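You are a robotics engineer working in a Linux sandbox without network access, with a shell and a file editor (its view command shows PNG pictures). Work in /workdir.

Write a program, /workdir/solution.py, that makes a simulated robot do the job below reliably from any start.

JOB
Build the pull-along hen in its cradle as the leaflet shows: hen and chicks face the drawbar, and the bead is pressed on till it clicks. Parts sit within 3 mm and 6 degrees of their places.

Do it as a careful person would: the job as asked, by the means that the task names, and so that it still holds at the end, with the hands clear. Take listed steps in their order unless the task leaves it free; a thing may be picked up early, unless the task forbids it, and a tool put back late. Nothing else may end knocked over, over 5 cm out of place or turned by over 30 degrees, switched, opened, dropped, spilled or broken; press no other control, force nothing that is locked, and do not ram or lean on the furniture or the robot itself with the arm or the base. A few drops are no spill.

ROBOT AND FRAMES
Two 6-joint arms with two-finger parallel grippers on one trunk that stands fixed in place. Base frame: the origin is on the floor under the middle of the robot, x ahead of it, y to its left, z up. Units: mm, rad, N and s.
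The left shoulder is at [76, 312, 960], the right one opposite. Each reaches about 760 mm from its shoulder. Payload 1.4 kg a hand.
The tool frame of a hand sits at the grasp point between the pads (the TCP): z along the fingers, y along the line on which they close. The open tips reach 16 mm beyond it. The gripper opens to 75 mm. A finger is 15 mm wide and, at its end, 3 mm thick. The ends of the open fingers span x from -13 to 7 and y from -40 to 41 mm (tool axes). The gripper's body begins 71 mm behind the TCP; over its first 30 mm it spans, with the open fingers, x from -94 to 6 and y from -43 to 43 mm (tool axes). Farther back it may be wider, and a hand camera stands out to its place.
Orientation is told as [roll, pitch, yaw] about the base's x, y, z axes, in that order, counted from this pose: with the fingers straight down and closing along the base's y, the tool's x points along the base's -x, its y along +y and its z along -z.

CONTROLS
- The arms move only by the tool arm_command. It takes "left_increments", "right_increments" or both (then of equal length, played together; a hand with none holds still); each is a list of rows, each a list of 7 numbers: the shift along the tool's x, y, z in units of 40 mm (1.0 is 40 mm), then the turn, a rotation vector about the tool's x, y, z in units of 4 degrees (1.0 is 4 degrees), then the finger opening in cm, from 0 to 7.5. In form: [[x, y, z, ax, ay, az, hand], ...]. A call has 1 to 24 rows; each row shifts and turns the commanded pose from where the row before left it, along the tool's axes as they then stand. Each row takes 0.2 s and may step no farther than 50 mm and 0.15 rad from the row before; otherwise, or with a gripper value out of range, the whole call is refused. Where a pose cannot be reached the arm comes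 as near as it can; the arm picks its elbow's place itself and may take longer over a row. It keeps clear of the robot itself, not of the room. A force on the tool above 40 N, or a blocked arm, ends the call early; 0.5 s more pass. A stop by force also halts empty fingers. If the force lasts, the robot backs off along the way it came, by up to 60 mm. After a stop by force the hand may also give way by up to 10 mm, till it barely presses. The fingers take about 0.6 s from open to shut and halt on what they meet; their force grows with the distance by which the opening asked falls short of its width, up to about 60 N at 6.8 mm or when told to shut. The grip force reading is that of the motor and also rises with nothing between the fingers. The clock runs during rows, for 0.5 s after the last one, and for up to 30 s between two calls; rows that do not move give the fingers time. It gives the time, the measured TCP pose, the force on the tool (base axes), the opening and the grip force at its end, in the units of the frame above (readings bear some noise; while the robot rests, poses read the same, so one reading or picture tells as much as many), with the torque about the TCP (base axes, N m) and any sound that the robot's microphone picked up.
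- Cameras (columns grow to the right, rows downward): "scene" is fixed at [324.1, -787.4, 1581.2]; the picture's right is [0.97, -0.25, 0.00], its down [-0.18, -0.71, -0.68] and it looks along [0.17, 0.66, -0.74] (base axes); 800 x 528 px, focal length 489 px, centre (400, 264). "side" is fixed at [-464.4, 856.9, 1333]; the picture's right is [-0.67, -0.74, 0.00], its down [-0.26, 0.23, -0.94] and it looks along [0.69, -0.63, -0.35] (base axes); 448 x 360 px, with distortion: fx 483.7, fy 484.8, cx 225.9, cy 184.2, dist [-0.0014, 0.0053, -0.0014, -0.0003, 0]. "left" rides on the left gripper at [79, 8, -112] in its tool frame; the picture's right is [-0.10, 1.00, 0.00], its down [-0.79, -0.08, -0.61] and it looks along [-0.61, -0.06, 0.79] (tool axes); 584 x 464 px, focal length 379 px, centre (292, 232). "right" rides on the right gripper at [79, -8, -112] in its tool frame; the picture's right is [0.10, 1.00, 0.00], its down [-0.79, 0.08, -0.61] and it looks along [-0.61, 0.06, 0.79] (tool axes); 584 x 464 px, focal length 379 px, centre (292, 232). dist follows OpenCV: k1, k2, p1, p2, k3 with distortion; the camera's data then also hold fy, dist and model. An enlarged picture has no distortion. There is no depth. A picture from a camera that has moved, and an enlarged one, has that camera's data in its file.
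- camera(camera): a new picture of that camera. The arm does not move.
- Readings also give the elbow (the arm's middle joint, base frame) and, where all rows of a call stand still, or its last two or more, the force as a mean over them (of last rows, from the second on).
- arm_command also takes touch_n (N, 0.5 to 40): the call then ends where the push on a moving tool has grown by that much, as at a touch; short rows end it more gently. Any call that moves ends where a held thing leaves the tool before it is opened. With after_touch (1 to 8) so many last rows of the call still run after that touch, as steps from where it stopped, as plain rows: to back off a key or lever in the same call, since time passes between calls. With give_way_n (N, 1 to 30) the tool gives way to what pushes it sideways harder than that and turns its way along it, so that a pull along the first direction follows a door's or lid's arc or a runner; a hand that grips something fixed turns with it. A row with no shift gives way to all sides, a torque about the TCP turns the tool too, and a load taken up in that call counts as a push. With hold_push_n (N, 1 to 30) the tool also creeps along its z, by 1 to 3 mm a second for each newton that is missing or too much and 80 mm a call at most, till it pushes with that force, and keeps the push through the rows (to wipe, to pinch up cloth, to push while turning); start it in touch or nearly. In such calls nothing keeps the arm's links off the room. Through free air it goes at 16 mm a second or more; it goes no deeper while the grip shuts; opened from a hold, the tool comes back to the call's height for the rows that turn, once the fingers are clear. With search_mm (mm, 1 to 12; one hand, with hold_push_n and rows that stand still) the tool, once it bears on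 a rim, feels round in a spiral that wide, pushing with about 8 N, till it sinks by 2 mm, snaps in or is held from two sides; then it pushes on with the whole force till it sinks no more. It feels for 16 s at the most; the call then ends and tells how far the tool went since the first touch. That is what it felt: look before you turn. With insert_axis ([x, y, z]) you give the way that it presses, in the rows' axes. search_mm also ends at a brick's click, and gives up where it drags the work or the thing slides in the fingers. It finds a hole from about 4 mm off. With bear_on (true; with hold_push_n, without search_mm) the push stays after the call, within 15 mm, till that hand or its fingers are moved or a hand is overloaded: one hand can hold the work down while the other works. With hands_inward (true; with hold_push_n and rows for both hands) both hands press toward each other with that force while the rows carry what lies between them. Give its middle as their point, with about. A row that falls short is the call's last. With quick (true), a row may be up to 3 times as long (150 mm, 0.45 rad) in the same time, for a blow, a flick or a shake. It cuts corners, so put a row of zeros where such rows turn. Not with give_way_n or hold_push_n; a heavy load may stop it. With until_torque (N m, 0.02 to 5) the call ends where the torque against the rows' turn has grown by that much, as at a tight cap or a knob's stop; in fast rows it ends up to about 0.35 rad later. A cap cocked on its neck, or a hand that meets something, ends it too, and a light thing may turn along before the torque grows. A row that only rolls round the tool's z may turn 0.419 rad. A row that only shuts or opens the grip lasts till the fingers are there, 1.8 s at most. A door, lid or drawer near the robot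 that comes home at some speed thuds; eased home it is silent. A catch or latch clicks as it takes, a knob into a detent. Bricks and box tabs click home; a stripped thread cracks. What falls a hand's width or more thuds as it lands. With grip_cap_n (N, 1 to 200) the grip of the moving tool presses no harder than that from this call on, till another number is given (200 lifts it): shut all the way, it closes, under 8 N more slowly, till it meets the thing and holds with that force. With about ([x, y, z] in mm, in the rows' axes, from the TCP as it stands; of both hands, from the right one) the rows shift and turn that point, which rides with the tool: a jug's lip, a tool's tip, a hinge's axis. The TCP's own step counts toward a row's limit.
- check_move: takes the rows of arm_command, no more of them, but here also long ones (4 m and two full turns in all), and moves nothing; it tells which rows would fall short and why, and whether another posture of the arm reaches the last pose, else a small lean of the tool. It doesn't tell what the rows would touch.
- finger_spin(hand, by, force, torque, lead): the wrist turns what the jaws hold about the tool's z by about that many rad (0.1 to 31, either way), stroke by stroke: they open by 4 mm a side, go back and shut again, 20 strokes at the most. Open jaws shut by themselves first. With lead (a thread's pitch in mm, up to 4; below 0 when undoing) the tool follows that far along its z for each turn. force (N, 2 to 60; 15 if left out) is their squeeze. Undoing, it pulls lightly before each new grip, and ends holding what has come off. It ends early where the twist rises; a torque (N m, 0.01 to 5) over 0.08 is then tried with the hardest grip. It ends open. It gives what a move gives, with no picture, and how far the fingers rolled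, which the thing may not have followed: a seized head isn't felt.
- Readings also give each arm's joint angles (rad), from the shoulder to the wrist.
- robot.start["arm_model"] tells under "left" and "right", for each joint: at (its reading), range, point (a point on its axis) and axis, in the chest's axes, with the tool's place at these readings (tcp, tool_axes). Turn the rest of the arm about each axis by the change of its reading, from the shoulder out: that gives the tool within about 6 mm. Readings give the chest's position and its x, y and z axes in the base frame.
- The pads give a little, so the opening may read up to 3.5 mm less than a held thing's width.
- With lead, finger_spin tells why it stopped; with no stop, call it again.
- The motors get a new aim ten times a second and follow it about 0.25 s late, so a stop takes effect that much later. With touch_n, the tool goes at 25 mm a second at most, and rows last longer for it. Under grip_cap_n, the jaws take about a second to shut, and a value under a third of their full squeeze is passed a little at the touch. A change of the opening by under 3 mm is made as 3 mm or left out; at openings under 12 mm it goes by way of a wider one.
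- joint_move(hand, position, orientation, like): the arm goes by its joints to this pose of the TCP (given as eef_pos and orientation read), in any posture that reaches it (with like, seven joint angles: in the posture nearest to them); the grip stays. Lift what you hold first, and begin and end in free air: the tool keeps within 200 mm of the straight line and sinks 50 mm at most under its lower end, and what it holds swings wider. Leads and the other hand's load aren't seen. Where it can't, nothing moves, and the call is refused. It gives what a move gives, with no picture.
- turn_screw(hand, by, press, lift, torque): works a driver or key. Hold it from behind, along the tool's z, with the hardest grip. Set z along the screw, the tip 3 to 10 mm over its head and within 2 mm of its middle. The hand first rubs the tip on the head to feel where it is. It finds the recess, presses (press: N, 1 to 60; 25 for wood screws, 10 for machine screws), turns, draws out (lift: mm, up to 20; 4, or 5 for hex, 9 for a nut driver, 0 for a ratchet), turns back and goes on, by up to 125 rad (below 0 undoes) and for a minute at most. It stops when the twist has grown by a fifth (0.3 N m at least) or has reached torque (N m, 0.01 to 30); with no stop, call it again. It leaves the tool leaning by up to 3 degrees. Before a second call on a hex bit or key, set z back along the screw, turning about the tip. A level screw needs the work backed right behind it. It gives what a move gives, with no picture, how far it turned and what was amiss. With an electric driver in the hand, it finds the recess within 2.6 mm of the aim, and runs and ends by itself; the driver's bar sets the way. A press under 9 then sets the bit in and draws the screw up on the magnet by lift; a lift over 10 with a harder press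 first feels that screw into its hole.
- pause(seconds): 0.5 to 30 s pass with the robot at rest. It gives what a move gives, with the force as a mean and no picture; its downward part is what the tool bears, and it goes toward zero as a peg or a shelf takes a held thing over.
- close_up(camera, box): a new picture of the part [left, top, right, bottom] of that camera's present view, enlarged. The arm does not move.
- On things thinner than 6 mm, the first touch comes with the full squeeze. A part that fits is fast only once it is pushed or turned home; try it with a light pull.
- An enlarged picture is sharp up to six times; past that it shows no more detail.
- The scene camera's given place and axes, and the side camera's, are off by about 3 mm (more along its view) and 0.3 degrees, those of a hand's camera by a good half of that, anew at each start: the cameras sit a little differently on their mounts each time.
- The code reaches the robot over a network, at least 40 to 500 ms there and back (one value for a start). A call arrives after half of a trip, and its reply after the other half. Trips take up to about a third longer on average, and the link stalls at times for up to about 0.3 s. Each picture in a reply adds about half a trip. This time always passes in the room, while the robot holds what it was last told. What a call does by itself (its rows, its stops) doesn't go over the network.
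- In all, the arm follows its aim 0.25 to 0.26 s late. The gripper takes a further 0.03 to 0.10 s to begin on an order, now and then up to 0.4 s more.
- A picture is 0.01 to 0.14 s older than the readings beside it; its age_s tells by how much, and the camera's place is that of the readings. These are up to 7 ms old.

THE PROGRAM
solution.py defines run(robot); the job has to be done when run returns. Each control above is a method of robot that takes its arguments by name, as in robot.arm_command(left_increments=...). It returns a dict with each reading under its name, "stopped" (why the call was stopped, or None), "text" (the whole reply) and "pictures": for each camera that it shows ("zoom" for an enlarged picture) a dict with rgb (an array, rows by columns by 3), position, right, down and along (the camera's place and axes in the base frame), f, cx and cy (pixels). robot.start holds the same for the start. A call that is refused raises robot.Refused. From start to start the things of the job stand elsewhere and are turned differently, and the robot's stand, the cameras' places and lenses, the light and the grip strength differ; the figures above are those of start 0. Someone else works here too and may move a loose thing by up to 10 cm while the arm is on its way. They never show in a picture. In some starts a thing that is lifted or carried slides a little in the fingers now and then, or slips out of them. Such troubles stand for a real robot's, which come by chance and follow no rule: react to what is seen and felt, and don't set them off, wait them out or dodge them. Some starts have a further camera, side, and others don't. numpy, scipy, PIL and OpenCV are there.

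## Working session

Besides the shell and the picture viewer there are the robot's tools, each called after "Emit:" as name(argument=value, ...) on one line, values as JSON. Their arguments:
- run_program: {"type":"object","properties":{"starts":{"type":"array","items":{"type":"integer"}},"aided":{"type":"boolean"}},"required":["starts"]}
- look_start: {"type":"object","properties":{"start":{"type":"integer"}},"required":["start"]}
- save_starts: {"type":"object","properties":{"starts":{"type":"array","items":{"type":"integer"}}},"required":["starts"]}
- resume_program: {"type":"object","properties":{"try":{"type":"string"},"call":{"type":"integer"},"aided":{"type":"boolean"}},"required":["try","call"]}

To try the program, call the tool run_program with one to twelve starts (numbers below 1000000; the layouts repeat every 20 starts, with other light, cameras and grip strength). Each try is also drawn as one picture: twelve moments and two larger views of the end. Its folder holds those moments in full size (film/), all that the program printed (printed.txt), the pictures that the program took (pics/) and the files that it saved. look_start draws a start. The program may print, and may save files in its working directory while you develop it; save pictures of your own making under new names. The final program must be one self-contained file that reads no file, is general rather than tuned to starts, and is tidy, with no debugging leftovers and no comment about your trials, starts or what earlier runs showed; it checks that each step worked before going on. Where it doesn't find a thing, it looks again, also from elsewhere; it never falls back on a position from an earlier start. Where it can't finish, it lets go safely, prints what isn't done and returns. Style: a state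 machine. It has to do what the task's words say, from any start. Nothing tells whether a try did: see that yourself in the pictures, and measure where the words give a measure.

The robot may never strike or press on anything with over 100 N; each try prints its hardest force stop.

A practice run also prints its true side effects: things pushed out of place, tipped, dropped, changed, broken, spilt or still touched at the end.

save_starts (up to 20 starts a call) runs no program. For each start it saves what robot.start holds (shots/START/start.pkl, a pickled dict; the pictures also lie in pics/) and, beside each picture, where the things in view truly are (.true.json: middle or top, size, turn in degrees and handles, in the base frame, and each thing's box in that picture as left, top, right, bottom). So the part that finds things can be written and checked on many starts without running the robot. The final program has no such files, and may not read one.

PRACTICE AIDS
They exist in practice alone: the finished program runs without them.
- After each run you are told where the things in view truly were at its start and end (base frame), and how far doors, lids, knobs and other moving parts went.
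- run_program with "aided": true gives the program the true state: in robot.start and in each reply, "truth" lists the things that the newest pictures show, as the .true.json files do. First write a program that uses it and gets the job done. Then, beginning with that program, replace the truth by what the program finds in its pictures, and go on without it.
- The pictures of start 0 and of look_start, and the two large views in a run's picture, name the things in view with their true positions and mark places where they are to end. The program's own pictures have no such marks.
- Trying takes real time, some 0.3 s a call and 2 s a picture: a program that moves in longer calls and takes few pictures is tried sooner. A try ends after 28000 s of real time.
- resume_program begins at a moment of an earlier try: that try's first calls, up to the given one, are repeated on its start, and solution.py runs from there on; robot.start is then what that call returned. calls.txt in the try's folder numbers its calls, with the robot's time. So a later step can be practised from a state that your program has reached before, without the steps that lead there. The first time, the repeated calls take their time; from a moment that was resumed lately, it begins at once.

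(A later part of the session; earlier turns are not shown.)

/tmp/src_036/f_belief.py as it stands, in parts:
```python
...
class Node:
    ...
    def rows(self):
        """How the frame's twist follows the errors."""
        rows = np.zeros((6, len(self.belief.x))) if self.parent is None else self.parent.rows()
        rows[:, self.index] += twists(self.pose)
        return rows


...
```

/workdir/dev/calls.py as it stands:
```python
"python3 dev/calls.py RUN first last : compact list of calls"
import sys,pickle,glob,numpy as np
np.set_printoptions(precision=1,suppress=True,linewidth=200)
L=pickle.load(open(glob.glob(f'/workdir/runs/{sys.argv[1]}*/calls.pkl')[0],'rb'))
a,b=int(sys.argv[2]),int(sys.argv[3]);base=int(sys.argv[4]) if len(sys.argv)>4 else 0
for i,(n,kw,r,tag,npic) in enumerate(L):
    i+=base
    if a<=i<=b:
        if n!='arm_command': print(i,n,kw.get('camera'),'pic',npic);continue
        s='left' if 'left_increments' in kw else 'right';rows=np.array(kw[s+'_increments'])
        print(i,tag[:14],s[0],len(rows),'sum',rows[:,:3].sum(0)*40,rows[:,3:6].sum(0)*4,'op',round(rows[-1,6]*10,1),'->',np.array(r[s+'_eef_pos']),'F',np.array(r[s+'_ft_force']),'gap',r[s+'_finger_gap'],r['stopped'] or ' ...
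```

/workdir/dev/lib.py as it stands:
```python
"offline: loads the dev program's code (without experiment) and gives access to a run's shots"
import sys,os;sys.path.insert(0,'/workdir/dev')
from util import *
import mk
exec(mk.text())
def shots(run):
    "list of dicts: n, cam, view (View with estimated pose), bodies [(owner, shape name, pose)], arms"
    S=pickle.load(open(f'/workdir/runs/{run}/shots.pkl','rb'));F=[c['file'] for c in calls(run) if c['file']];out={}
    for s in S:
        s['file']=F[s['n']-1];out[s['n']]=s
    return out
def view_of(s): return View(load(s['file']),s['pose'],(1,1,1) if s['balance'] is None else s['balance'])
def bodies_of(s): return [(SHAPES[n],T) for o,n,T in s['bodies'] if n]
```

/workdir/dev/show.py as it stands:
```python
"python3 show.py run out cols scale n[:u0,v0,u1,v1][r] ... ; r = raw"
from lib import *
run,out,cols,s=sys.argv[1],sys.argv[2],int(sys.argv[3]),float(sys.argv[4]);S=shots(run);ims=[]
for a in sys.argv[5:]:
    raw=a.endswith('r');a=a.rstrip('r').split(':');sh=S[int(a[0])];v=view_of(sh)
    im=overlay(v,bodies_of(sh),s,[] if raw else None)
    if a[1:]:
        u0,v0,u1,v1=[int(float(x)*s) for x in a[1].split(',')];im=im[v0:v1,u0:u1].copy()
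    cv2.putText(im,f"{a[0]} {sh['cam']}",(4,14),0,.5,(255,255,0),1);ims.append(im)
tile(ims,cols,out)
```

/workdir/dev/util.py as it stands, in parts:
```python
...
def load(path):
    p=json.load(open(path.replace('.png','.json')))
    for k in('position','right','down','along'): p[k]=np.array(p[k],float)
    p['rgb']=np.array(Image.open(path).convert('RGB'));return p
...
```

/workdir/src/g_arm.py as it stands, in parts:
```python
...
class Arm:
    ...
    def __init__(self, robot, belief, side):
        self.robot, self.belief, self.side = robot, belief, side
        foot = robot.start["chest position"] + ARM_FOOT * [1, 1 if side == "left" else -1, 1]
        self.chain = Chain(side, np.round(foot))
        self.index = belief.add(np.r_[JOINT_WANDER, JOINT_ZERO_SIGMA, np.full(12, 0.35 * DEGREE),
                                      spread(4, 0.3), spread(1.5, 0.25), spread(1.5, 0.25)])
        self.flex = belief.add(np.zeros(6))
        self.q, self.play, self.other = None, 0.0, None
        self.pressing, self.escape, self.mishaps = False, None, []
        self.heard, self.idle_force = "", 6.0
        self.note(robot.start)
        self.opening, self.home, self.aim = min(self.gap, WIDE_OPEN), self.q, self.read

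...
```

```bash
cd /workdir && dev/v 036_start25 0 20 . | cut -c1-170 | head -50; cat src/i_find.py src/l_search.py
```

```text
= survey 0 p0
 #1 scene tray1 exp 492 cnt 197 sup 0.45 sure 0.24 det 0.33 d [-2.3 0.6 -0.6 -0.1 -1.0 -0.5] sd [0.2 2. 1.4] wide
 #1 scene tray1 exp 461 cnt 187 sup 0.44 sure 0.28 det 0.31 d [0.2 -2.0 -5.3 0.3 -1.1 -0.1] sd [0.2 2.0 1.4] wide
 #1 scene tray1 exp 449 cnt 213 sup 0.48 sure 0.31 det 0.32 d [-4.5 0.3 -2.2 1.8 0 -1.1] sd [0.1 2.0 1.4] wide
 #2 scene tray1 exp 437 cnt 238 sup 0.53 sure 0.25 det 0.32 d [1.6 -2.5 -3.1 0.7 2.6 2.3] sd [0.3 0.9 1.2] wide
 #2 scene tray1 exp 467 cnt 229 sup 0.49 sure 0.22 det 0.29 d [-0.6 0.3 2.1 -1.7 1.5 -0.6] sd [0.3 1.0 1.1] wide
 #2 scene tray1 exp 465 cnt 192 sup 0.45 sure 0.17 det 0.30 d [11.9 0.6 -4.8 -0.7 0.5 0.3] sd [0.3 1.2 1.6] wide
 #3 scene tray1 exp 414 cnt 220 sup 0.48 sure 0.26 det 0.31 d [-0.5 4.7 6.7 -0.6 -1.4 -0.6] sd [0.2 1.8 1.2] wide
 #3 scene tray1 exp 461 cnt 197 sup 0.44 sure 0.24 det 0.30 d [1.3 2.6 3.4 -0.9 -0.6 -0.2] sd [0.2 1.9 1.3] wide
 #3 scene tray1 exp 443 cnt 174 sup 0.41 sure 0.24 det 0.27 d [8.0 -2.0 3.6 0.8 2.1 0] sd [0.1 2.0 1.5] wide
 #4 left left exp 105 cnt 73 sup 0.70 sure 0.46 det 0.58 d [0.7 -1.6 0.2 0 0 0.1] sd [0.2 0.1 0.3] 
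 #5 left bar exp 114 cnt 61 sup 0.51 sure 0.36 det 0.24 d [2.0 -0.3 -1.4 1.6 -0.7 -2.0] sd [1.3 1.7 1.8] wide
 #5 left bar exp 117 cnt 67 sup 0.57 sure 0.36 det 0.25 d [-4.3 -3.1 1.5 0.9 -0.4 -0.8] sd [1.3 1.7 1.8] wide
 #5 left bar exp 108 cnt 58 sup 0.52 sure 0.32 det 0.22 d [0.9 2.5 0 -0.8 -0.6 -1.7] sd [1.3 1.9 1.8] wide
 #6 left bead exp 73 cnt 63 sup 0.94 sure 0.72 det 0.81 d [7.2 -3.9 -0.8 -0.3 0.3 0.2] sd [1.2 2.9 1.2] wide
 #6 left bead exp 72 cnt 60 sup 0.86 sure 0.65 det 0.76 d [0.1 -0.8 -1.0 0.1 -0.3 0.8] sd [1.2 2.9 1.2] wide
 #6 left bead exp 72 cnt 59 sup 0.89 sure 0.69 det 0.76 d [0 0.8 -1. 0.3 -1. 0.4] sd [1.2 2.9 1.2] wide
 #7 left left exp 106 cnt 80 sup 0.76 sure 0.67 det 0.61 d [-1.0 -4.7 -0.6 0.2 0 0.1] sd [0.2 0.1 0.3] 
 #8 left bar exp 122 cnt 71 sup 0.55 sure 0.39 det 0.31 d [-3.4 1.0 0.5 -0.1 -0.3 -0.8] sd [0.5 1.4 1.4] wide
 #8 left bar exp 125 cnt 62 sup 0.55 sure 0.40 det 0.30 d [6.4 -4.9 5.6 0.9 0 3.9] sd [0.5 1.5 1.4] wide
 #8 left bar exp 124 cnt 67 sup 0.52 sure 0.31 det 0.27 d [1.1 -2.3 0.6 0.8 0.4 3.5] sd [0.5 1.3 1.5] wide
 #9 left bar exp 88 cnt 58 sup 0.63 sure 0.39 det 0.31 d [-2.3 1.0 -0.7 -0.8 0.7 2.8] sd [0.2 2.3 1.4] wide
 #9 left bar exp 89 cnt 49 sup 0.56 sure 0.38 det 0.31 d [7.2 3.7 -4.3 0 -0.2 -0.4] sd [0.3 2.3 1.4] wide
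 #9 left bar exp 81 cnt 44 sup 0.49 sure 0.35 det 0.27 d [-0.1 -3.6 -7.5 -2.2 0 -2.5] sd [0.3 2.3 1.5] wide
 #10 left left exp 106 cnt 73 sup 0.69 sure 0.48 det 0.57 d [0 0 0.1 0 0 0] sd [0.2 0.1 0.3] 
 #11 right right exp 105 cnt 66 sup 0.63 sure 0.22 det 0.49 d [2.1 -4.5 1.1 0.2 0.1 0] sd [0.2 0.1 0.4] 
 #11 right bead exp 30 cnt 0 sup 0.00 sure 0.00 det 0.00 d [19.7 -51.3 22.6 -4.7 -2.8 -1.6] sd [36.2 32.1 15.1] 
 #11 right bead exp 30 cnt 0 sup 0.00 sure 0.00 det 0.00 d [19.0 -51.3 23.0 -5.1 -2.1 -1.9] sd [36.4 32.3 15.5] 
 #12 right bar exp 108 cnt 76 sup 0.71 sure 0.27 det 0.41 d [3.3 0.8 0.9 1.4 0 1.6] sd [0.8 1.9 1.4] wide
 #12 right bar exp 108 cnt 69 sup 0.63 sure 0.25 det 0.40 d [3.1 4.8 -4.0 -0.4 0 -0.8] sd [0.8 1.7 1.5] wide
 #12 right bar exp 110 cnt 66 sup 0.55 sure 0.18 det 0.37 d [-5.2 -2.2 1.7 0.7 0.5 -0.1] sd [0.8 1.7 1.5] wide
 #13 right bar exp 101 cnt 42 sup 0.39 sure 0.10 det 0.27 d [1.1 1.4 1.1 -1.6 0 0.4] sd [1.5 1.9 1.7] wide
 #13 right bar exp 102 cnt 44 sup 0.41 sure 0.09 det 0.32 d [-0.5 3.2 -4.8 0 -0.1 -0.9] sd [1.4 1.8 1.6] wide
 #13 right bar exp 114 cnt 66 sup 0.59 sure 0.11 det 0.37 d [8. -0.6 -8.3 -1.5 -0.4 0.9] sd [1.3 1.6 1.5] wide
 #14 right bar exp 116 cnt 60 sup 0.52 sure 0.12 det 0.30 d [10.2 -3.2 -5.2 -0.3 0.4 -1.1] sd [1.5 1.7 1.7] wide
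 #14 right bar exp 113 cnt 47 sup 0.46 sure 0.09 det 0.28 d [2.6 -3.6 0.5 1. -0.2 0] sd [1.5 1.9 1.7] wide
 #14 right bar exp 118 cnt 52 sup 0.45 sure 0.11 det 0.27 d [2.7 -2. -1.5 -1.5 1.7 -2.3] sd [1.7 1.9 1.8] wide
 #15 right bar exp 123 cnt 65 sup 0.53 sure 0.10 det 0.30 d [-1.4 4.2 2.6 -0.4 0.3 -0.1] sd [1.5 0.1 1.3] wide
 #15 right bar exp 121 cnt 74 sup 0.62 sure 0.11 det 0.33 d [-5.6 0.7 5.1 0.7 -1.1 3.3] sd [1.6 0.1 1.3] wide
 #15 right bar exp 120 cnt 58 sup 0.48 sure 0.08 det 0.31 d [3.0 -6.1 2.4 -0.6 -0.1 2.4] sd [1.5 0.1 1.3] wide
 #16 right right exp 105 cnt 64 sup 0.59 sure 0.17 det 0.47 d [0.1 -0.2 -2.2 0 -0.1 0.1] sd [0.3 0.1 0.4] 
 #17 right bar exp 114 cnt 63 sup 0.58 sure 0.13 det 0.40 d [3.0 0.9 4.4 -1.1 -0.6 -6.2] sd [1.7 1.1 1.2] wide
 #17 right bar exp 108 cnt 50 sup 0.49 sure 0.08 det 0.39 d [1.0 1.5 -2.1 -1.0 0.6 -1.9] sd [1.9 1.4 1.4] wide
 #17 right bar exp 111 cnt 70 sup 0.64 sure 0.12 det 0.43 d [-1.4 -2.3 4.7 1.2 0.6 1.9] sd [1.6 1.4 1.2] wide
 #18 right bar exp 67 cnt 43 sup 0.66 sure 0.10 det 0.39 d [-6.5 -2.8 2.0 1.8 -0.7 -2.] sd [0.2 2.3 1.2] wide
 #18 right bar exp 75 cnt 49 sup 0.67 sure 0.09 det 0.38 d [3.4 4.9 -9.6 0.6 0.6 0] sd [0.2 2.1 1.2] wide
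 #18 right bar exp 91 cnt 57 sup 0.64 sure 0.09 det 0.41 d [-1.6 -0.3 -0.1 -1.0 0.1 0.1] sd [0.1 2.2 1.3] wide
 #19 right right exp 105 cnt 82 sup 0.78 sure 0.47 det 0.64 d [0.4 -0.6 0.4 -0.1 0 0.1] sd [0.2 0.1 0.3] 
 #20 right bar exp 99 cnt 83 sup 0.86 sure 0.38 det 0.44 d [-9.4 0.5 3.8 1.6 -0.1 1.7] sd [0.8 2.8 1.2] wide
 #20 right bar exp 99 cnt 86 sup 0.88 sure 0.35 det 0.43 d [-7.0 -0.4 3.2 0.2 0 0.2] sd [0.8 2.7 1.2] wide


# ---------------------------------------------------------------- finding things

RASTER, UNSEEN = 3.0, 0.25
WHOLE_TABLE = np.array([[320.0, -640.0], [780.0, 460.0]])


def rests(kind):
    """The ways in which a part may lie on a flat top, each with its lowest point at 0."""
    turns = {"wheel": [(Y, 90), (Y, 0)], "pin": [(Y, 90), (Y, 180)], "bar": [(Y, 0), (Y, 90)],
             "bead": [(Y, 0), (Y, 180), (Y, 90)]}.get(kind, [(Y, 90), (Y, -90)])
    axes = [turn(*how) for how in turns]
    return [frame(-(SHAPES[kind].points @ R[2]).min() * Z, R) for R in axes]


def stencil(cell, thing, rest):
    """Points on a thing at rest, with what it carries, and on the ground around it.

    Gives the points, their paints, and weights that reward the paint on the thing only.
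    """
    points, paints = [], []
    for member in cell.riding_on(thing):
        specks, faces = member.shape.specks
        pose, paint = rest @ inv(thing.pose) @ member.pose, member.shape.paints[faces]
        shown = (member.shape.normals[faces] @ pose[2, :3] > -0.3) & (paint == np.bincount(paint).argmax())
        if member.seat:
            shown &= specks[:, 2] > member.shape.points[:, 2].min() + member.seat.depth
        if member.kind != "cradle":
            points.append(place(pose, specks[shown]))
            paints.append(paint[shown])
    points, paints = np.concatenate(points), np.concatenate(paints)
    kinds, random = np.unique(paints), np.random.default_rng(0)
    chosen = np.concatenate([random.choice(np.nonzero(paints == kind)[0], max(14, 70 // len(kinds))) for kind in kinds])
    ways = circle(0, 0, 1, 24)
    rim = points[(points[:, :2] @ ways.T).argmax(0), :2] + 7 * ways
    return (np.vstack([points[chosen], np.c_[rim, np.full(len(rim), points[:, 2].min())]]),
            np.r_[paints[chosen], np.full(len(rim), np.bincount(paints).argmax())],
            np.r_[np.full(len(chosen), 1 / len(chosen)), np.full(len(rim), -0.5 / len(rim))])


class Chart:
    """A picture's colours, laid out on level planes; what known things hide counts for little."""

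    def __init__(self, cell, shot, region, margin):
        camera, self.view = shot
        self.view.pose = camera.pose
        owners, bodies = cell.bodies(camera)
        drawing = Drawing(self.view, bodies)
        flat = [i for i, owner in enumerate(owners) if isinstance(owner, Thing) and owner.kind in FIXTURES]
        self.hidden = ~np.isin(drawing.owners, [-1, *flat])[drawing.face]
        self.taken = drawing.paints[drawing.face]
        self.hues = hues(cv2.blur(self.view.rgb, (2, 2)))
        self.margin = int(margin / RASTER) + 1
        self.corner, self.size = region[0], np.ceil((region[1] - region[0]) / RASTER).astype(int)
        self.maps, self.layers = {}, {}

    def layer(self, paint, level):
        if paint not in self.maps:
            like = np.minimum(2.2 * likeness(self.hues, paint), 1) * (self.taken != paint)
            self.maps[paint] = np.where(self.hidden, UNSEEN, like).astype(np.float32)
        if (paint, level) not in self.layers:
            view, origin = self.view, [*(self.corner - self.margin * RASTER), level * RASTER]
            lens = np.array([[view.f, 0, view.centre[0]], [0, view.f, view.centre[1]], [0, 0, 1]])
            plane = inv(view.pose)[:3] @ np.column_stack([[0, RASTER, 0, 0], [RASTER, 0, 0, 0], [*origin, 1]])
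            self.layers[paint, level] = cv2.warpPerspective(
                self.maps[paint], lens @ plane, tuple(self.size[::-1] + 2 * self.margin),
                flags=cv2.INTER_LINEAR | cv2.WARP_INVERSE_MAP, borderValue=UNSEEN)
        return self.layers[paint, level]

    def scores(self, points, paints, weights):
        """How well a stencil matches at each place of the region."""
        total = np.zeros(self.size, np.float32)
        for (i, j, level), paint, weight in zip(np.round(points / RASTER).astype(int), paints, weights):
            i, j = i + self.margin, j + self.margin
            cv2.scaleAdd(self.layer(paint, level)[i:i + self.size[0], j:j + self.size[1]], weight, total, total)
        return total


def guesses(cell, shot, thing, poses, region, count=4):
    """The likeliest few poses of a thing that rests in one of some ways, turned and shifted."""
    stencils = [stencil(cell, thing, pose) for pose in poses]
    reach = max(np.linalg.norm(points[:, :2], axis=1).max() for points, _, _ in stencils)
    chart, peaks = Chart(cell, shot, region, reach), []
    for pose, (points, paints, weights) in zip(poses, stencils):
        for yaw in np.linspace(0, 360, int(np.clip(reach / 2, 18, 72)), endpoint=False):
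            scores = chart.scores(points @ turn(Z, yaw).T, paints, weights)
            for _ in range(2):
                i, j = np.unravel_index(scores.argmax(), scores.shape)
                peaks.append((scores[i, j], frame([*(chart.corner + RASTER * np.array([i, j])), 0], turn(Z, yaw)) @ pose))
                scores[max(i - 12, 0):i + 13, max(j - 12, 0):j + 13] = 0
    chosen = []
    for score, pose in sorted(peaks, key=lambda peak: -peak[0]):
        if score < max(0.4, 0.75 * max(peak[0] for peak in peaks)) or len(chosen) == count:
            break
        gaps = [apart(other @ nearest_likeness(thing.kind, inv(other) @ pose), pose) for other in chosen]
        if all(mm > 20 or degrees > 35 for mm, degrees in gaps):
            chosen.append(pose)
    return chosen


def lookalikes(thing, seen, poses):
    """The ways to rest in which a thing takes up much the same place as it was seen to."""
    middle = thing.shape.middle
    turned = [frame(R=turn(Z, yaw_of(seen) + more)) @ pose
              for pose in poses for more in range(0, 360, 30 if thing.kind == "bead" and abs(pose[2, 2]) < 0.5 else 180)]
    return [shifted(pose, (place(seen, middle) - place(pose, middle)) * [1, 1, 0]) for pose in turned]


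def find(cell, shot, thing, poses, region=WHOLE_TABLE, slack=spread(4, [2, 2, 5])):
    """Looks for a lost thing all over a region of one picture, and checks each guess in an enlarged one."""

    def fit_at(pose, close_up):
        thing.found = True
        thing.put(None, pose, np.zeros(6))
        fit = cell.fit(close_up, thing, slack, blind=True)
        thing.found = False
        return fit

    def merit(fit):
        return (fit.count >= 2 * FEWEST_EDGES and min(fit.support, fit.sureness) > 0.68) * (fit.support + 2 * fit.detail)

    for guess in guesses(cell, shot, thing, poses, region):
        close_up = cell.snap(shot[0].name, place(guess, thing.shape.middle), thing.shape.radius + 30)
        fit = fit_at(guess, close_up)
        if fit.support > 0.3:
            fit = max((fit_at(pose, close_up) for pose in lookalikes(thing, fit.pose, poses)), key=merit)
        if merit(fit):
            level = fit.start[2, 2] > 0.99 and (thing.kind in FIXTURES or fit.start[2, 3] < TABLE + 1)
            thing.found = True
            thing.put(None, fit.start, on_table(40, 20) if level else spread(15, 8))
            cell.belief.learn(relative_rows(thing, shot[0], fit.start), fit.information, fit.pull, PICTURE_FLOOR)
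            break
    return thing.found


# ---------------------------------------------------------------- searching

# For each hand: a point for its camera to aim at, from how far, and the hand's pitch and yaw.
OVERVIEWS = [
    ("left", (450, 200, 780), 310, 0, -30), ("left", (580, 220, 780), 290, 10, 0),
    ("left", (550, -20, 800), 300, 15, -35), ("right", (540, -470, 790), 310, 10, 0),
    ("right", (540, -470, 790), 300, 20, 50), ("right", (550, -120, 800), 300, 15, 25),
]


class Missing(Setback):
    """A thing is not where it was."""

    def __init__(self, thing):
        super().__init__(f"the {thing.kind} is not where it was")
        self.thing = thing


def overviews(cell):
    """Takes the hands' cameras over the table, and gives their pictures."""
    for side, point, distance, pitch, yaw in OVERVIEWS:
        arm, mount = cell.arms[side], cell.cameras[side].local
        axes = turn(Z, yaw) @ turn(Y, -pitch) @ HAND_DOWN
        if len(cell.riding_on(arm)) == 1:
            travel(cell, arm, frame(point - axes @ place(mount, distance * Z), axes))
            yield cell.snap(side)


def searching_shots(cell, near):
    """Pictures in which a lost thing may show: first around a point, then of the whole table."""
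    idle = [arm for arm in cell.arms.values() if len(cell.riding_on(arm)) == 1]
    if near is not None:
        yield from (cell.snap(side) for side in cell.arms if cell.cameras[side].covers(near))
        yield cell.snap("scene", near, 170)
        for arm in sorted(idle, key=lambda arm: np.linalg.norm(arm.chain.foot - near)):
            if post_observer(cell, arm, near, [], [X, Y], (280, 400)):
                yield cell.snap(arm.side)
    for arm in idle:
        park(cell, arm)
    yield from (cell.snap("scene", np.array([530.0, y, TABLE]), 230) for y in (-440, -100, 240))
    yield from overviews(cell)


def grounds(cell, thing):
    """Where a thing may have come to rest: its poses there, and the region."""
    if thing.kind in FIXTURES:
        yield [frame(thing.base[2, 3] * Z)], WHOLE_TABLE
        return
    ways = rests(thing.kind)[:None if thing.handled else 1]
    yield [shifted(rest, TABLE * Z) for rest in ways], WHOLE_TABLE
    for top in cell.things:
        if top.kind in FIXTURES[1:] and top.known:
            corners = place(top.pose, top.shape.points)
            level = top.pose[2, 3] if top is cell.chassis else corners[:, 2].max()
            yield [shifted(rest, level * Z) for rest in ways], np.array([corners.min(0)[:2], corners.max(0)[:2]])


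def search_for(cell, thing, near, seats):
    """Looks for a thing, also in some seats, until it is found or every view has been tried."""
    for shot in searching_shots(cell, near):
        for seat in seats:
            thing.found = True
            seat.receive(thing, IN_SLOT)
            if cell.measure([shot], thing):
                return True
            thing.unseat()
        thing.found = False
        if any(find(cell, shot, thing, poses, region) for poses, region in grounds(cell, thing)):
            return True
    return False
```

View /workdir/runs/036_start25/film.png

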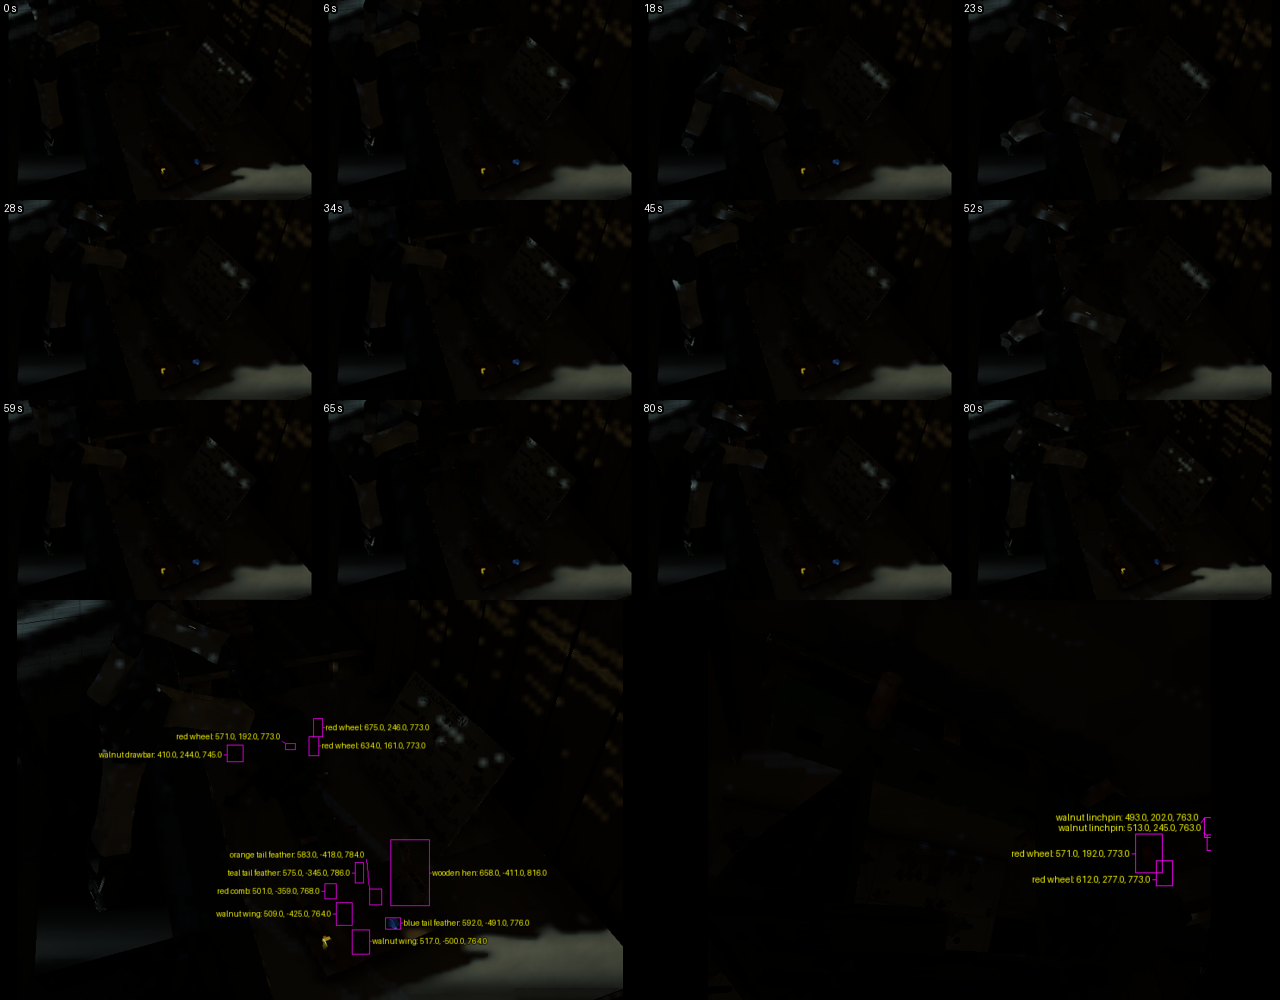

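```bash
cd /workdir && ls runs/036_start25/pics | head -20; python3 - <<'E'
import cv2,glob,numpy as np
fs=sorted(glob.glob('/workdir/runs/036_start25/pics/*.png'))
for f in fs[:24]:
    im=cv2.imread(f);print(f.split('/')[-1],im.shape,np.percentile(im,[5,25,50,75,95,99]),im.reshape(-1,3).mean(0).round(1))
def g(f,gam):
    im=cv2.imread(f).astype(float)/255;im=(im/np.percentile(im,90)).clip(0,1)**gam if gam else im;return cv2.resize((im*255).astype(np.uint8),(500,380))
sel=[f for f in fs if '000_' in f][:3]+fs[7:8]
print(sel)
cv2.imwrite('/tmp/a.png',np.vstack([np.hstack([g(f,0) for f in sel[:3]]),np.hstack([g(f,.7) for f in sel[:3]])]))
E
```

```text
000_left.json
000_left.png
000_right.json
000_right.png
000_scene.json
000_scene.png
000_side.json
000_side.png
001_zoom.json
001_zoom.png
002_zoom.json
002_zoom.png
003_zoom.json
003_zoom.png
006_left.json
006_left.png
007_zoom.json
007_zoom.png
008_zoom.json
008_zoom.png
000_left.png (464, 584, 3) [0. 0. 1. 2. 4. 6.] [0.9 1.5 1.9]
000_right.png (464, 584, 3) [ 0.  1.  2.  4.  8. 15.] [1.6 3.  4. ]
000_scene.png (528, 800, 3) [ 0.  1.  2.  5. 24. 68.] [4.  5.8 6.9]
000_side.png (360, 448, 3) [ 0.  1.  3.  5. 11. 22.] [2.3 3.9 5.1]
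001_zoom.png (528, 800, 3) [0. 1. 2. 4. 6. 8.] [1.1 2.4 3.7]
002_zoom.png (528, 800, 3) [ 0.  1.  3.  6. 10. 50.] [2.3 4.4 6.7]
003_zoom.png (528, 800, 3) [0. 1. 2. 4. 6. 8.] [1.1 2.5 3.8]
006_left.png (464, 584, 3) [0. 0. 1. 1. 3. 4.] [0.6 0.9 1.2]
007_zoom.png (464, 584, 3) [0. 0. 0. 1. 2. 3.] [0.4 0.6 0.9]
008_zoom.png (464, 584, 3) [0. 0. 1. 1. 2. 3.] [0.5 0.7 1. ]
010_left.png (464, 584, 3) [0. 0. 0. 1. 2. 3.] [0.4 0.7 1. ]
011_zoom.png (464, 584, 3) [0. 0. 0. 1. 2. 3.] [0.4 0.7 1. ]
012_zoom.png (464, 584, 3) [0. 0. 1. 1. 2. 3.] [0.5 0.6 1.1]
015_left.png (464, 584, 3) [0. 0. 1. 2. 3. 4.] [0.6 1.  1.5]
018_right.png (464, 584, 3) [ 0.  1.  2.  5. 12. 59.] [3.  4.5 5.7]
019_zoom.png (464, 584, 3) [ 0.  0.  1.  3.  6. 12.] [1.  2.  3.1]
020_zoom.png (464, 584, 3) [ 0.  1.  2.  5. 25. 78.] [5.1 5.5 6.8]
021_zoom.png (464, 584, 3) [ 0.  1.  3.  5. 22. 78.] [5.  5.4 6.9]
022_zoom.png (464, 584, 3) [ 0.  1.  2.  3.  8. 72.] [4.  3.7 4.7]
025_right.png (464, 584, 3) [ 0.  1.  3.  7. 23. 65.] [4.8 6.8 8. ]
026_zoom.png (464, 584, 3) [ 0.  1.  2.  4.  9. 70.] [4.  3.8 4.7]
027_zoom.png (464, 584, 3) [ 0.  1.  2.  4. 10. 72.] [4.2 3.9 4.8]
030_right.png (464, 584, 3) [0. 0. 1. 3. 6. 8.] [0.9 1.9 2.6]
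031_zoom.png (464, 584, 3) [0. 0. 1. 2. 4. 6.] [0.7 1.4 2.3]
['/workdir/runs/036_start25/pics/000_left.png', '/workdir/runs/036_start25/pics/000_right.png', '/workdir/runs/036_start25/pics/000_scene.png', '/workdir/runs/036_start25/pics/006_left.png']
```

View /tmp/a.png

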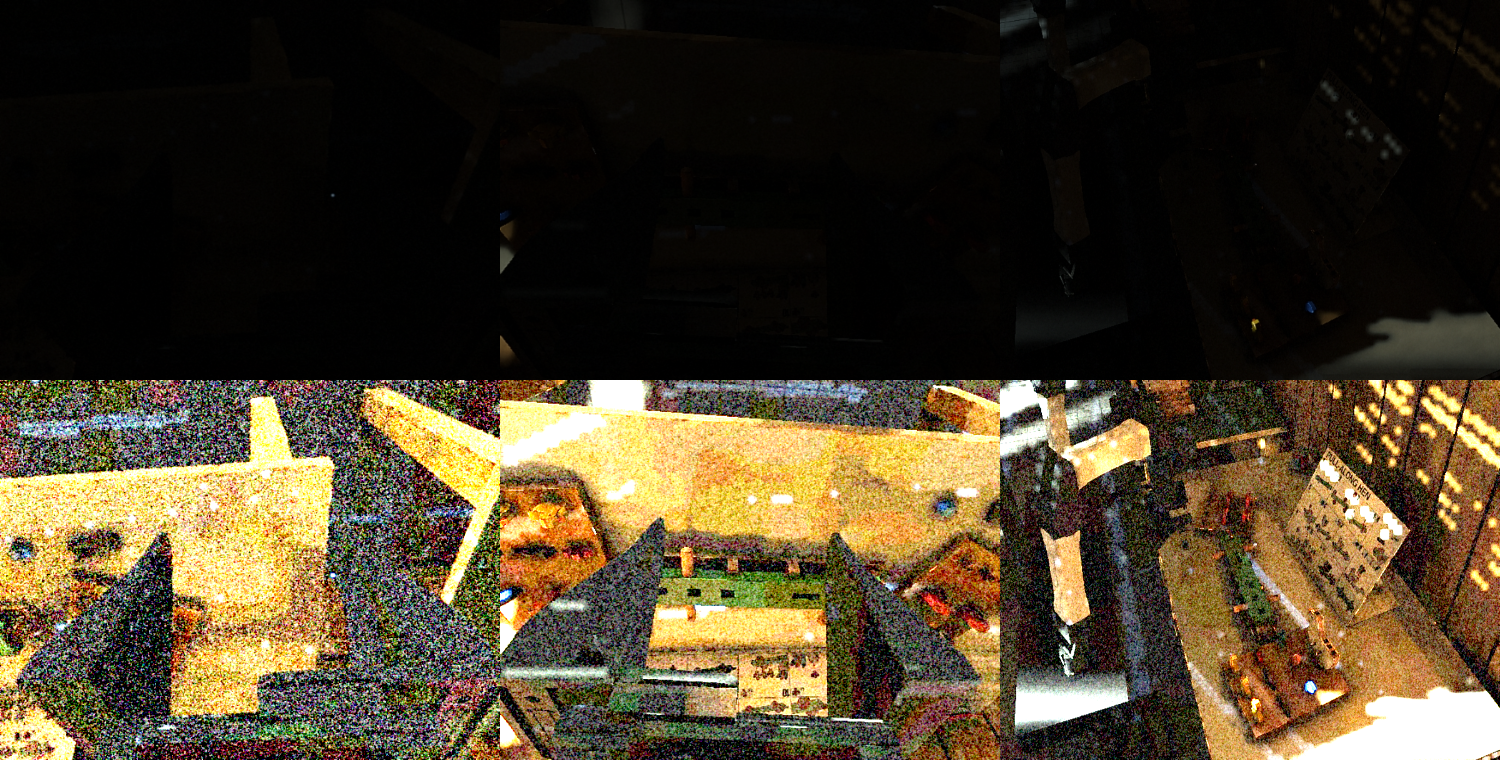

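Emit:
save_starts(starts=[20,21,22,23,24,25,26,27,28,29,30,31,32,33,34,35,36,37,38,39])

```text
shots/20: start.pkl, pics/000_scene.true.json, pics/000_right.true.json, pics/000_left.true.json, pics/000_side.true.json
shots/21: start.pkl, pics/000_scene.true.json, pics/000_right.true.json, pics/000_left.true.json, pics/000_side.true.json
shots/22: start.pkl, pics/000_scene.true.json, pics/000_right.true.json, pics/000_left.true.json, pics/000_side.true.json
shots/23: start.pkl, pics/000_scene.true.json, pics/000_right.true.json, pics/000_left.true.json, pics/000_side.true.json
shots/24: start.pkl, pics/000_scene.true.json, pics/000_right.true.json, pics/000_left.true.json, pics/000_side.true.json
shots/25: start.pkl, pics/000_scene.true.json, pics/000_right.true.json, pics/000_left.true.json, pics/000_side.true.json
shots/26: start.pkl, pics/000_scene.true.json, pics/000_right.true.json, pics/000_left.true.json, pics/000_side.true.json
shots/27: start.pkl, pics/000_scene.true.json, pics/000_right.true.json, pics/000_left.true.json, pics/000_side.true.json
shots/28: start.pkl, pics/000_scene.true.json, pics/000_right.true.json, pics/000_left.true.json, pics/000_side.true.json
shots/29: start.pkl, pics/000_scene.true.json, pics/000_right.true.json, pics/000_left.true.json, pics/000_side.true.json
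shots/30: start.pkl, pics/000_scene.true.json, pics/000_right.true.json, pics/000_left.true.json, pics/000_side.true.json
shots/31: start.pkl, pics/000_scene.true.json, pics/000_right.true.json, pics/000_left.true.json, pics/000_side.true.json
shots/32: start.pkl, pics/000_scene.true.json, pics/000_right.true.json, pics/000_left.true.json, pics/000_side.true.json
shots/33: start.pkl, pics/000_scene.true.json, pics/000_right.true.json, pics/000_left.true.json, pics/000_side.true.json
shots/34: start.pkl, pics/000_scene.true.json, pics/000_right.true.json, pics/000_left.true.json, pics/000_side.true.json
shots/35: start.pkl, pics/000_scene.true.json, pics/000_right.true.json, pics/000_left.true.json, pics/000_side.true.json
shots/36: start.pkl, pics/000_scene.true.json, pics/000_right.true.json, pics/000_left.true.json, pics/000_side.true.json
shots/37: start.pkl, pics/000_scene.true.json, pics/000_right.true.json, pics/000_left.true.json, pics/000_side.true.json
shots/38: start.pkl, pics/000_scene.true.json, pics/000_right.true.json, pics/000_left.true.json, pics/000_side.true.json
shots/39: start.pkl, pics/000_scene.true.json, pics/000_right.true.json, pics/000_left.true.json, pics/000_side.true.json
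```

Emit:
save_starts(starts=[40,41,42,43,44,45,46,47,48,49,50,51,52,53,54,55,56,57,58,59])

```text
shots/40: start.pkl, pics/000_scene.true.json, pics/000_right.true.json, pics/000_left.true.json, pics/000_side.true.json
shots/41: start.pkl, pics/000_scene.true.json, pics/000_right.true.json, pics/000_left.true.json, pics/000_side.true.json
shots/42: start.pkl, pics/000_scene.true.json, pics/000_right.true.json, pics/000_left.true.json, pics/000_side.true.json
shots/43: start.pkl, pics/000_scene.true.json, pics/000_right.true.json, pics/000_left.true.json, pics/000_side.true.json
shots/44: start.pkl, pics/000_scene.true.json, pics/000_right.true.json, pics/000_left.true.json, pics/000_side.true.json
shots/45: start.pkl, pics/000_scene.true.json, pics/000_right.true.json, pics/000_left.true.json, pics/000_side.true.json
shots/46: start.pkl, pics/000_scene.true.json, pics/000_right.true.json, pics/000_left.true.json, pics/000_side.true.json
shots/47: start.pkl, pics/000_scene.true.json, pics/000_right.true.json, pics/000_left.true.json, pics/000_side.true.json
shots/48: start.pkl, pics/000_scene.true.json, pics/000_right.true.json, pics/000_left.true.json, pics/000_side.true.json
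shots/49: start.pkl, pics/000_scene.true.json, pics/000_right.true.json, pics/000_left.true.json, pics/000_side.true.json
shots/50: start.pkl, pics/000_scene.true.json, pics/000_right.true.json, pics/000_left.true.json, pics/000_side.true.json
shots/51: start.pkl, pics/000_scene.true.json, pics/000_right.true.json, pics/000_left.true.json, pics/000_side.true.json
shots/52: start.pkl, pics/000_scene.true.json, pics/000_right.true.json, pics/000_left.true.json, pics/000_side.true.json
shots/53: start.pkl, pics/000_scene.true.json, pics/000_right.true.json, pics/000_left.true.json, pics/000_side.true.json
shots/54: start.pkl, pics/000_scene.true.json, pics/000_right.true.json, pics/000_left.true.json, pics/000_side.true.json
shots/55: start.pkl, pics/000_scene.true.json, pics/000_right.true.json, pics/000_left.true.json, pics/000_side.true.json
shots/56: start.pkl, pics/000_scene.true.json, pics/000_right.true.json, pics/000_left.true.json, pics/000_side.true.json
shots/57: start.pkl, pics/000_scene.true.json, pics/000_right.true.json, pics/000_left.true.json, pics/000_side.true.json
shots/58: start.pkl, pics/000_scene.true.json, pics/000_right.true.json, pics/000_left.true.json, pics/000_side.true.json
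shots/59: start.pkl, pics/000_scene.true.json, pics/000_right.true.json, pics/000_left.true.json, pics/000_side.true.json
```

Emit:
save_starts(starts=[60,61,62,63,64,65,66,67,68,69,70,71,72,73,74,75,76,77,78,79])

```text
shots/60: start.pkl, pics/000_scene.true.json, pics/000_right.true.json, pics/000_left.true.json, pics/000_side.true.json
shots/61: start.pkl, pics/000_scene.true.json, pics/000_right.true.json, pics/000_left.true.json, pics/000_side.true.json
shots/62: start.pkl, pics/000_scene.true.json, pics/000_right.true.json, pics/000_left.true.json, pics/000_side.true.json
shots/63: start.pkl, pics/000_scene.true.json, pics/000_right.true.json, pics/000_left.true.json, pics/000_side.true.json
shots/64: start.pkl, pics/000_scene.true.json, pics/000_right.true.json, pics/000_left.true.json, pics/000_side.true.json
shots/65: start.pkl, pics/000_scene.true.json, pics/000_right.true.json, pics/000_left.true.json, pics/000_side.true.json
shots/66: start.pkl, pics/000_scene.true.json, pics/000_right.true.json, pics/000_left.true.json, pics/000_side.true.json
shots/67: start.pkl, pics/000_scene.true.json, pics/000_right.true.json, pics/000_left.true.json, pics/000_side.true.json
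shots/68: start.pkl, pics/000_scene.true.json, pics/000_right.true.json, pics/000_left.true.json, pics/000_side.true.json
shots/69: start.pkl, pics/000_scene.true.json, pics/000_right.true.json, pics/000_left.true.json, pics/000_side.true.json
shots/70: start.pkl, pics/000_scene.true.json, pics/000_right.true.json, pics/000_left.true.json, pics/000_side.true.json
shots/71: start.pkl, pics/000_scene.true.json, pics/000_right.true.json, pics/000_left.true.json, pics/000_side.true.json
shots/72: start.pkl, pics/000_scene.true.json, pics/000_right.true.json, pics/000_left.true.json, pics/000_side.true.json
shots/73: start.pkl, pics/000_scene.true.json, pics/000_right.true.json, pics/000_left.true.json, pics/000_side.true.json
shots/74: start.pkl, pics/000_scene.true.json, pics/000_right.true.json, pics/000_left.true.json, pics/000_side.true.json
shots/75: start.pkl, pics/000_scene.true.json, pics/000_right.true.json, pics/000_left.true.json, pics/000_side.true.json
shots/76: start.pkl, pics/000_scene.true.json, pics/000_right.true.json, pics/000_left.true.json, pics/000_side.true.json
shots/77: start.pkl, pics/000_scene.true.json, pics/000_right.true.json, pics/000_left.true.json, pics/000_side.true.json
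shots/78: start.pkl, pics/000_scene.true.json, pics/000_right.true.json, pics/000_left.true.json, pics/000_side.true.json
shots/79: start.pkl, pics/000_scene.true.json, pics/000_right.true.json, pics/000_left.true.json, pics/000_side.true.json
```

```bash
cd /workdir && cat > dev/light.py <<'E'
import pickle,numpy as np,cv2,glob,sys
S=sorted(int(p.split('/')[-1]) for p in glob.glob('/workdir/shots/*'))
tiles=[];rows=[]
spots=np.array([(x,y,750) for x in range(400,700,6) for y in range(-520,330,6)],float)
for s in S:
    st=pickle.load(open(f'/workdir/shots/{s}/start.pkl','rb'));p=st['pictures']['scene']
    R=np.c_[p['right'],p['down'],p['along']];q=(spots-p['position'])@R;px=(q[:,:2]/q[:,2:]*p['f']+[p['cx'],p['cy']]).astype(int)
    ok=(px[:,0]>=0)&(px[:,0]<p['rgb'].shape[1])&(px[:,1]>=0)&(px[:,1]<p['rgb'].shape[0]);v=p['rgb'][px[ok,1],px[ok,0]].mean(1)
    rows.append((s,*np.percentile(v,[50,90]).round(),*[np.percentile(st['pictures'][c]['rgb'],75) for c in('left','right')],'side' in st['pictures']))
    x0,y0=px[ok].min(0);x1,y1=px[ok].max(0);t=cv2.resize(p['rgb'][y0:y1,x0:x1,::-1],(150,130),interpolation=cv2.INTER_AREA).copy();cv2.putText(t,str(s),(2,14),0,.5,(0,255,255));tiles.append(t)
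print(' '.join(f'{r[0]}:{r[1]:.0f}/{r[2]:.0f}/{r[3]:.0f}/{r[4]:.0f}' for r in sorted(rows,key=lambda r:r[1])));print('no side',[r[0] for r in rows if not r[5]])
tiles=tiles[-80:];cv2.imwrite('/tmp/a.png',np.vstack([np.hstack(tiles[i:i+10]) for i in range(0,len(tiles)//10*10,10)]))
E
python3 dev/light.py
```

```text
21:2/5/5/5 25:2/5/2/4 33:3/6/3/5 66:3/11/4/6 28:85/155/143/151 48:111/151/156/152 34:112/170/159/152 6:113/127/157/161 19:114/151/144/171 24:115/147/151/142 70:115/148/163/142 64:117/172/190/153 72:118/161/146/127 23:119/162/166/133 41:119/156/175/155 44:120/155/156/149 60:120/147/150/149 36:121/160/158/146 55:121/149/138/165 45:122/164/181/150 18:123/174/156/136 40:123/172/174/158 50:123/174/145/149 10:124/166/165/161 17:124/173/154/170 30:124/163/145/139 59:124/169/163/147 2:125/146/156/150 15:125/184/146/169 65:125/164/125/163 29:126/158/172/144 37:127/180/132/158 62:128/167/150/156 76:128/184/157/141 14:129/168/173/138 57:129/156/168/144 12:130/155/145/140 58:130/167/151/148 42:131/155/126/134 53:131/164/162/133 1:132/174/160/156 32:132/179/154/161 73:132/176/201/170 4:134/170/192/163 49:134/176/159/148 67:134/180/166/191 75:134/164/174/144 78:134/171/164/175 0:135/172/157/164 47:135/163/132/154 5:136/184/161/147 56:136/173/133/144 8:137/169/146/128 31:139/164/177/187 35:139/169/162/176 79:140/174/171/171 39:141/190/193/170 68:141/169/145/151 20:143/179/187/175 54:143/179/174/155 71:143/194/173/171 9:144/190/180/136 77:144/182/158/154 52:146/166/181/163 7:148/187/149/151 27:148/176/167/140 63:148/174/175/146 3:150/176/165/173 11:152/173/176/165 22:152/179/167/151 69:153/189/177/143 74:155/190/187/186 13:161/198/180/153 51:162/185/191/182 26:163/184/196/168 46:163/183/183/162 16:164/194/177/162 38:164/209/187/178 61:166/216/212/168 43:179/207/172/165
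no side []
```

View /tmp/a.png

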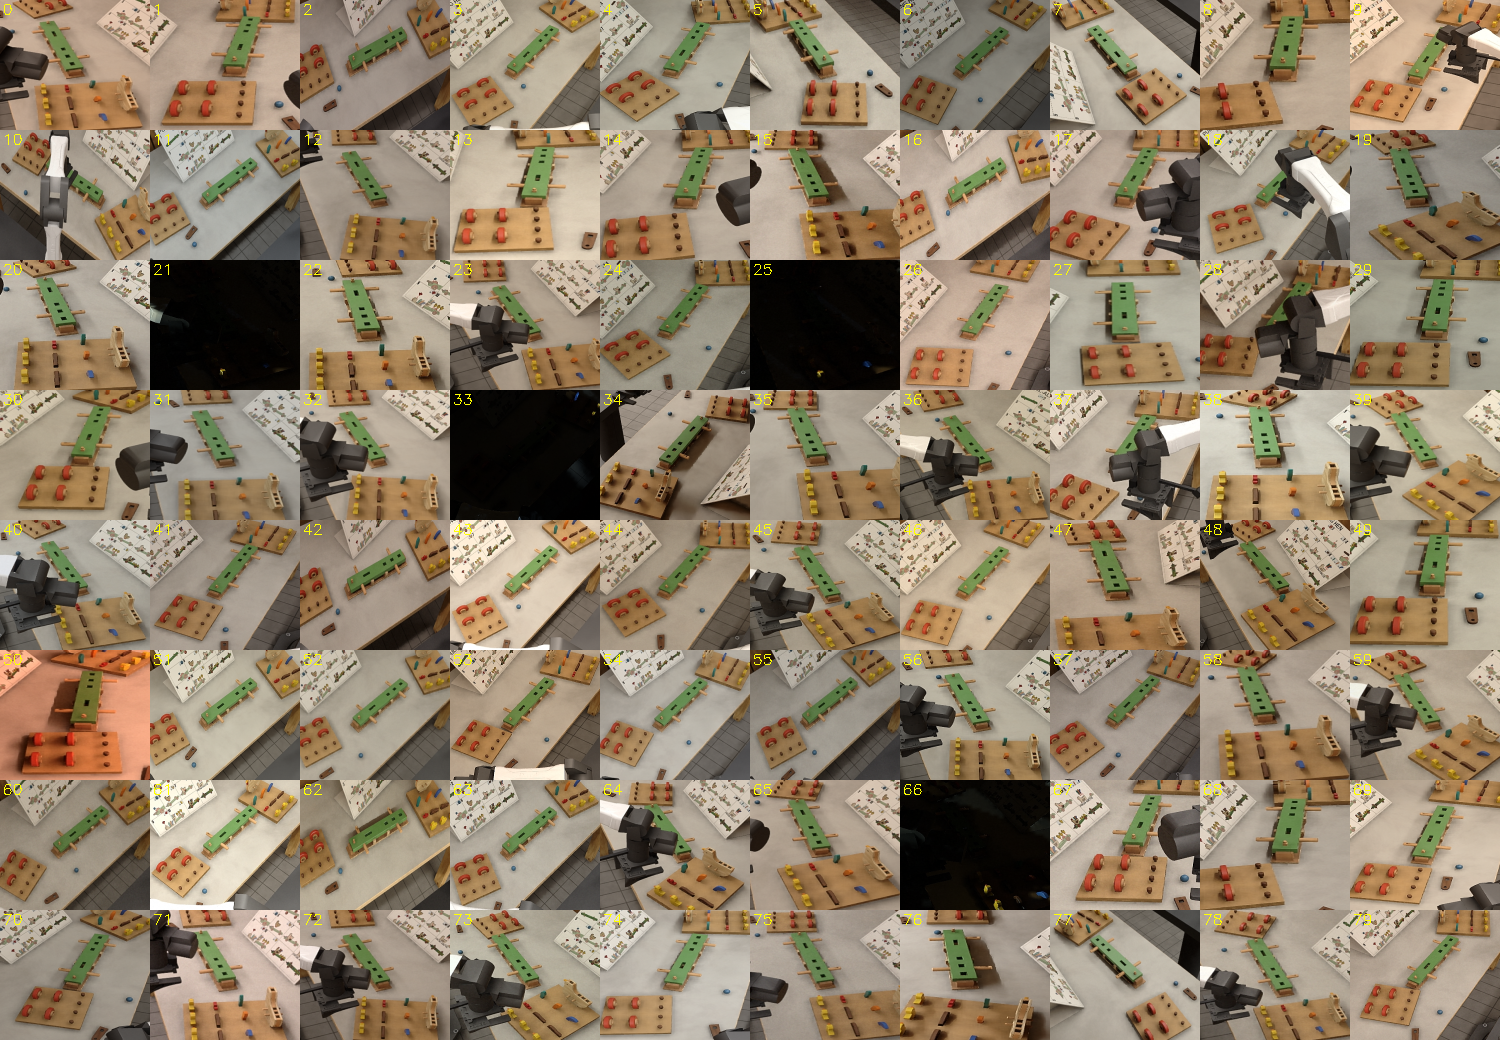

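```bash
cd /workdir && dev/v 036_start10 84 112 | cut -c1-260; python3 dev/calls.py 036_start10 96 111 | cut -c1-200; cd dev;  python3 show.py 036_start10 /tmp/a.png 3 0.8 37 38 39 40
```

```text
= release 86 p35
= check 88 p35
 judge rear right wheel left right GOOD [-0.1 -0.2 -0.4 -0.2 -0.1 1.1]
= choose 90 p37
 -> rear left wheel left cost 2.4 grip w 55.8 dir [0.8 0 -0.5]
= reach 90 p37
= grasp 94 p38
 in hand [-0.6 0 -0.1 -0.2 -0.2 -0.1] gap 53.5 width 55.8
= route 103 p40
 -> rear left wheel left cost 1.2 put rear left wheel [0 0 0 -60. 0 0]
= approach 103 p40
APPROACH: the left arm was stopped: too near the robot
= recover 105 p40
= route 105 p40
 -> rear left wheel left cost 3.3 put rear left wheel [0 0 0 24. 0 0]
= approach 105 p40
APPROACH: the left arm was stopped: too near the robot
= recover 106 p40
= route 106 p40
 -> rear left wheel left cost 4.8 put rear left wheel [0 0 0 -24. 0 0]
= approach 106 p40
APPROACH: the right arm was stopped: too near the robot
= recover 109 p40
= route 109 p40
 -> rear left wheel left cost 4.9 put rear left wheel [0 0 0 48. 0 0]
= approach 109 p40
APPROACH: the left arm was stopped: too near the robot
= recover 111 p40
= route 111 p40
 -> rear left wheel left cost 7.4 put rear left wheel [0 0 0 0 0 0]
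= approach 111 p40
APPROACH: the left arm was stopped: too near the robot
= recover 112 p40
Not done: rear left wheel, front right wheel, front left wheel, rear right linchpin, rear left linchpin, front right linchpin, front left linchpin, drawbar, bead, hen, ri

96 camera left pic 39
97 grasp rear lef l 3 sum [ 3.8 -0.5  9.4] [0.3 0.8 0.4] op 65.8 -> [547.7 248.  779.2] F [0.2 0.1 0.3] gap 66.0 
98 grasp rear lef l 3 sum [-1.1  0.5  8.6] [ 0.  -0.2  0.1] op 65.8 -> [553.7 250.  775.3] F [-2.7  0.3  2.5] gap 66.0 
99 grasp rear lef l 2 sum [-0.  -1.1  2.7] [-0.4 -0.  -0.1] op 65.8 -> [557.5 248.4 774.9] F [-2.9  0.8  2.7] gap 66.0 
100 grasp rear lef l 1 sum [0. 0. 0.] [0. 0. 0.] op 0.0 -> [558.  248.2 775. ] F [-1.4  0.2  1.4] gap 53.5 
101 grasp rear lef l 2 sum [0. 0. 0.] [0. 0. 0.] op 0.0 -> [558.  248.4 775. ] F [-1.9  1.5  0.9] gap 53.5 
102 grasp rear lef l 5 sum [-17.5   1.1 -10. ] [ 0.1 -0.3 -0.1] op 0.0 -> [556.9 250.1 792.1] F [ 1.3 -0.4 -2.4] gap 53.5 
103 camera left pic 40
104 approach rear  r 12 sum [ 224.1   67.1 -226.9] [ 0.1 25.7  0.3] op 63.3 -> [ 300.5 -146.   996.8] F [-0.9 -1.1 -0.8] gap 63.6 
105 approach rear  l 19 sum [ 157.8 -326.7  -36.4] [ 25.9  -3.7 -55.8] op 0.0 -> [ 433.9 -162.6  846.8] F [-2.9  2.2  1.9] gap 53.0 
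106 approach rear  l 10 sum [31.5 11.4 27.5] [-10.3  -0.8  19.3] op 0.0 -> [ 440.5 -132.3  803.7] F [-2.2  2.7  2. ] gap 53.0 
107 approach rear  l 6 sum [ 36.3 -51.7  22.2] [ 11.3   7.1 -19.9] op 0.0 -> [ 443.7 -197.6  809.7] F [-2.1  2.6  1.4] gap 53.0 
108 approach rear  r 1 sum [0. 0. 0.] [0. 0. 0.] op 75.0 -> [ 300.  -146.2  996.4] F [2.4 2.1 2.1] gap 74.6 
109 approach rear  r 22 sum [ -41.2 -205.   106.1] [  -2.6   -9.4 -104. ] op 75.0 -> [ 324.9 -157.9  983.5] F [-3.3 -1.2 -1. ] gap 74.6 
110 approach rear  r 4 sum [ 23.   14.7 -13.5] [ 2.1  0.7 13.7] op 75.0 -> [ 300.7 -145.6  996.6] F [-0.1 -0.7 -0.8] gap 74.6 
111 approach rear  l 10 sum [16.8 10.2 19.4] [-19.4  -1.3  33.1] op 0.0 -> [ 453.  -215.   787.4] F [-3.1  5.   2. ] gap 53.0 
```

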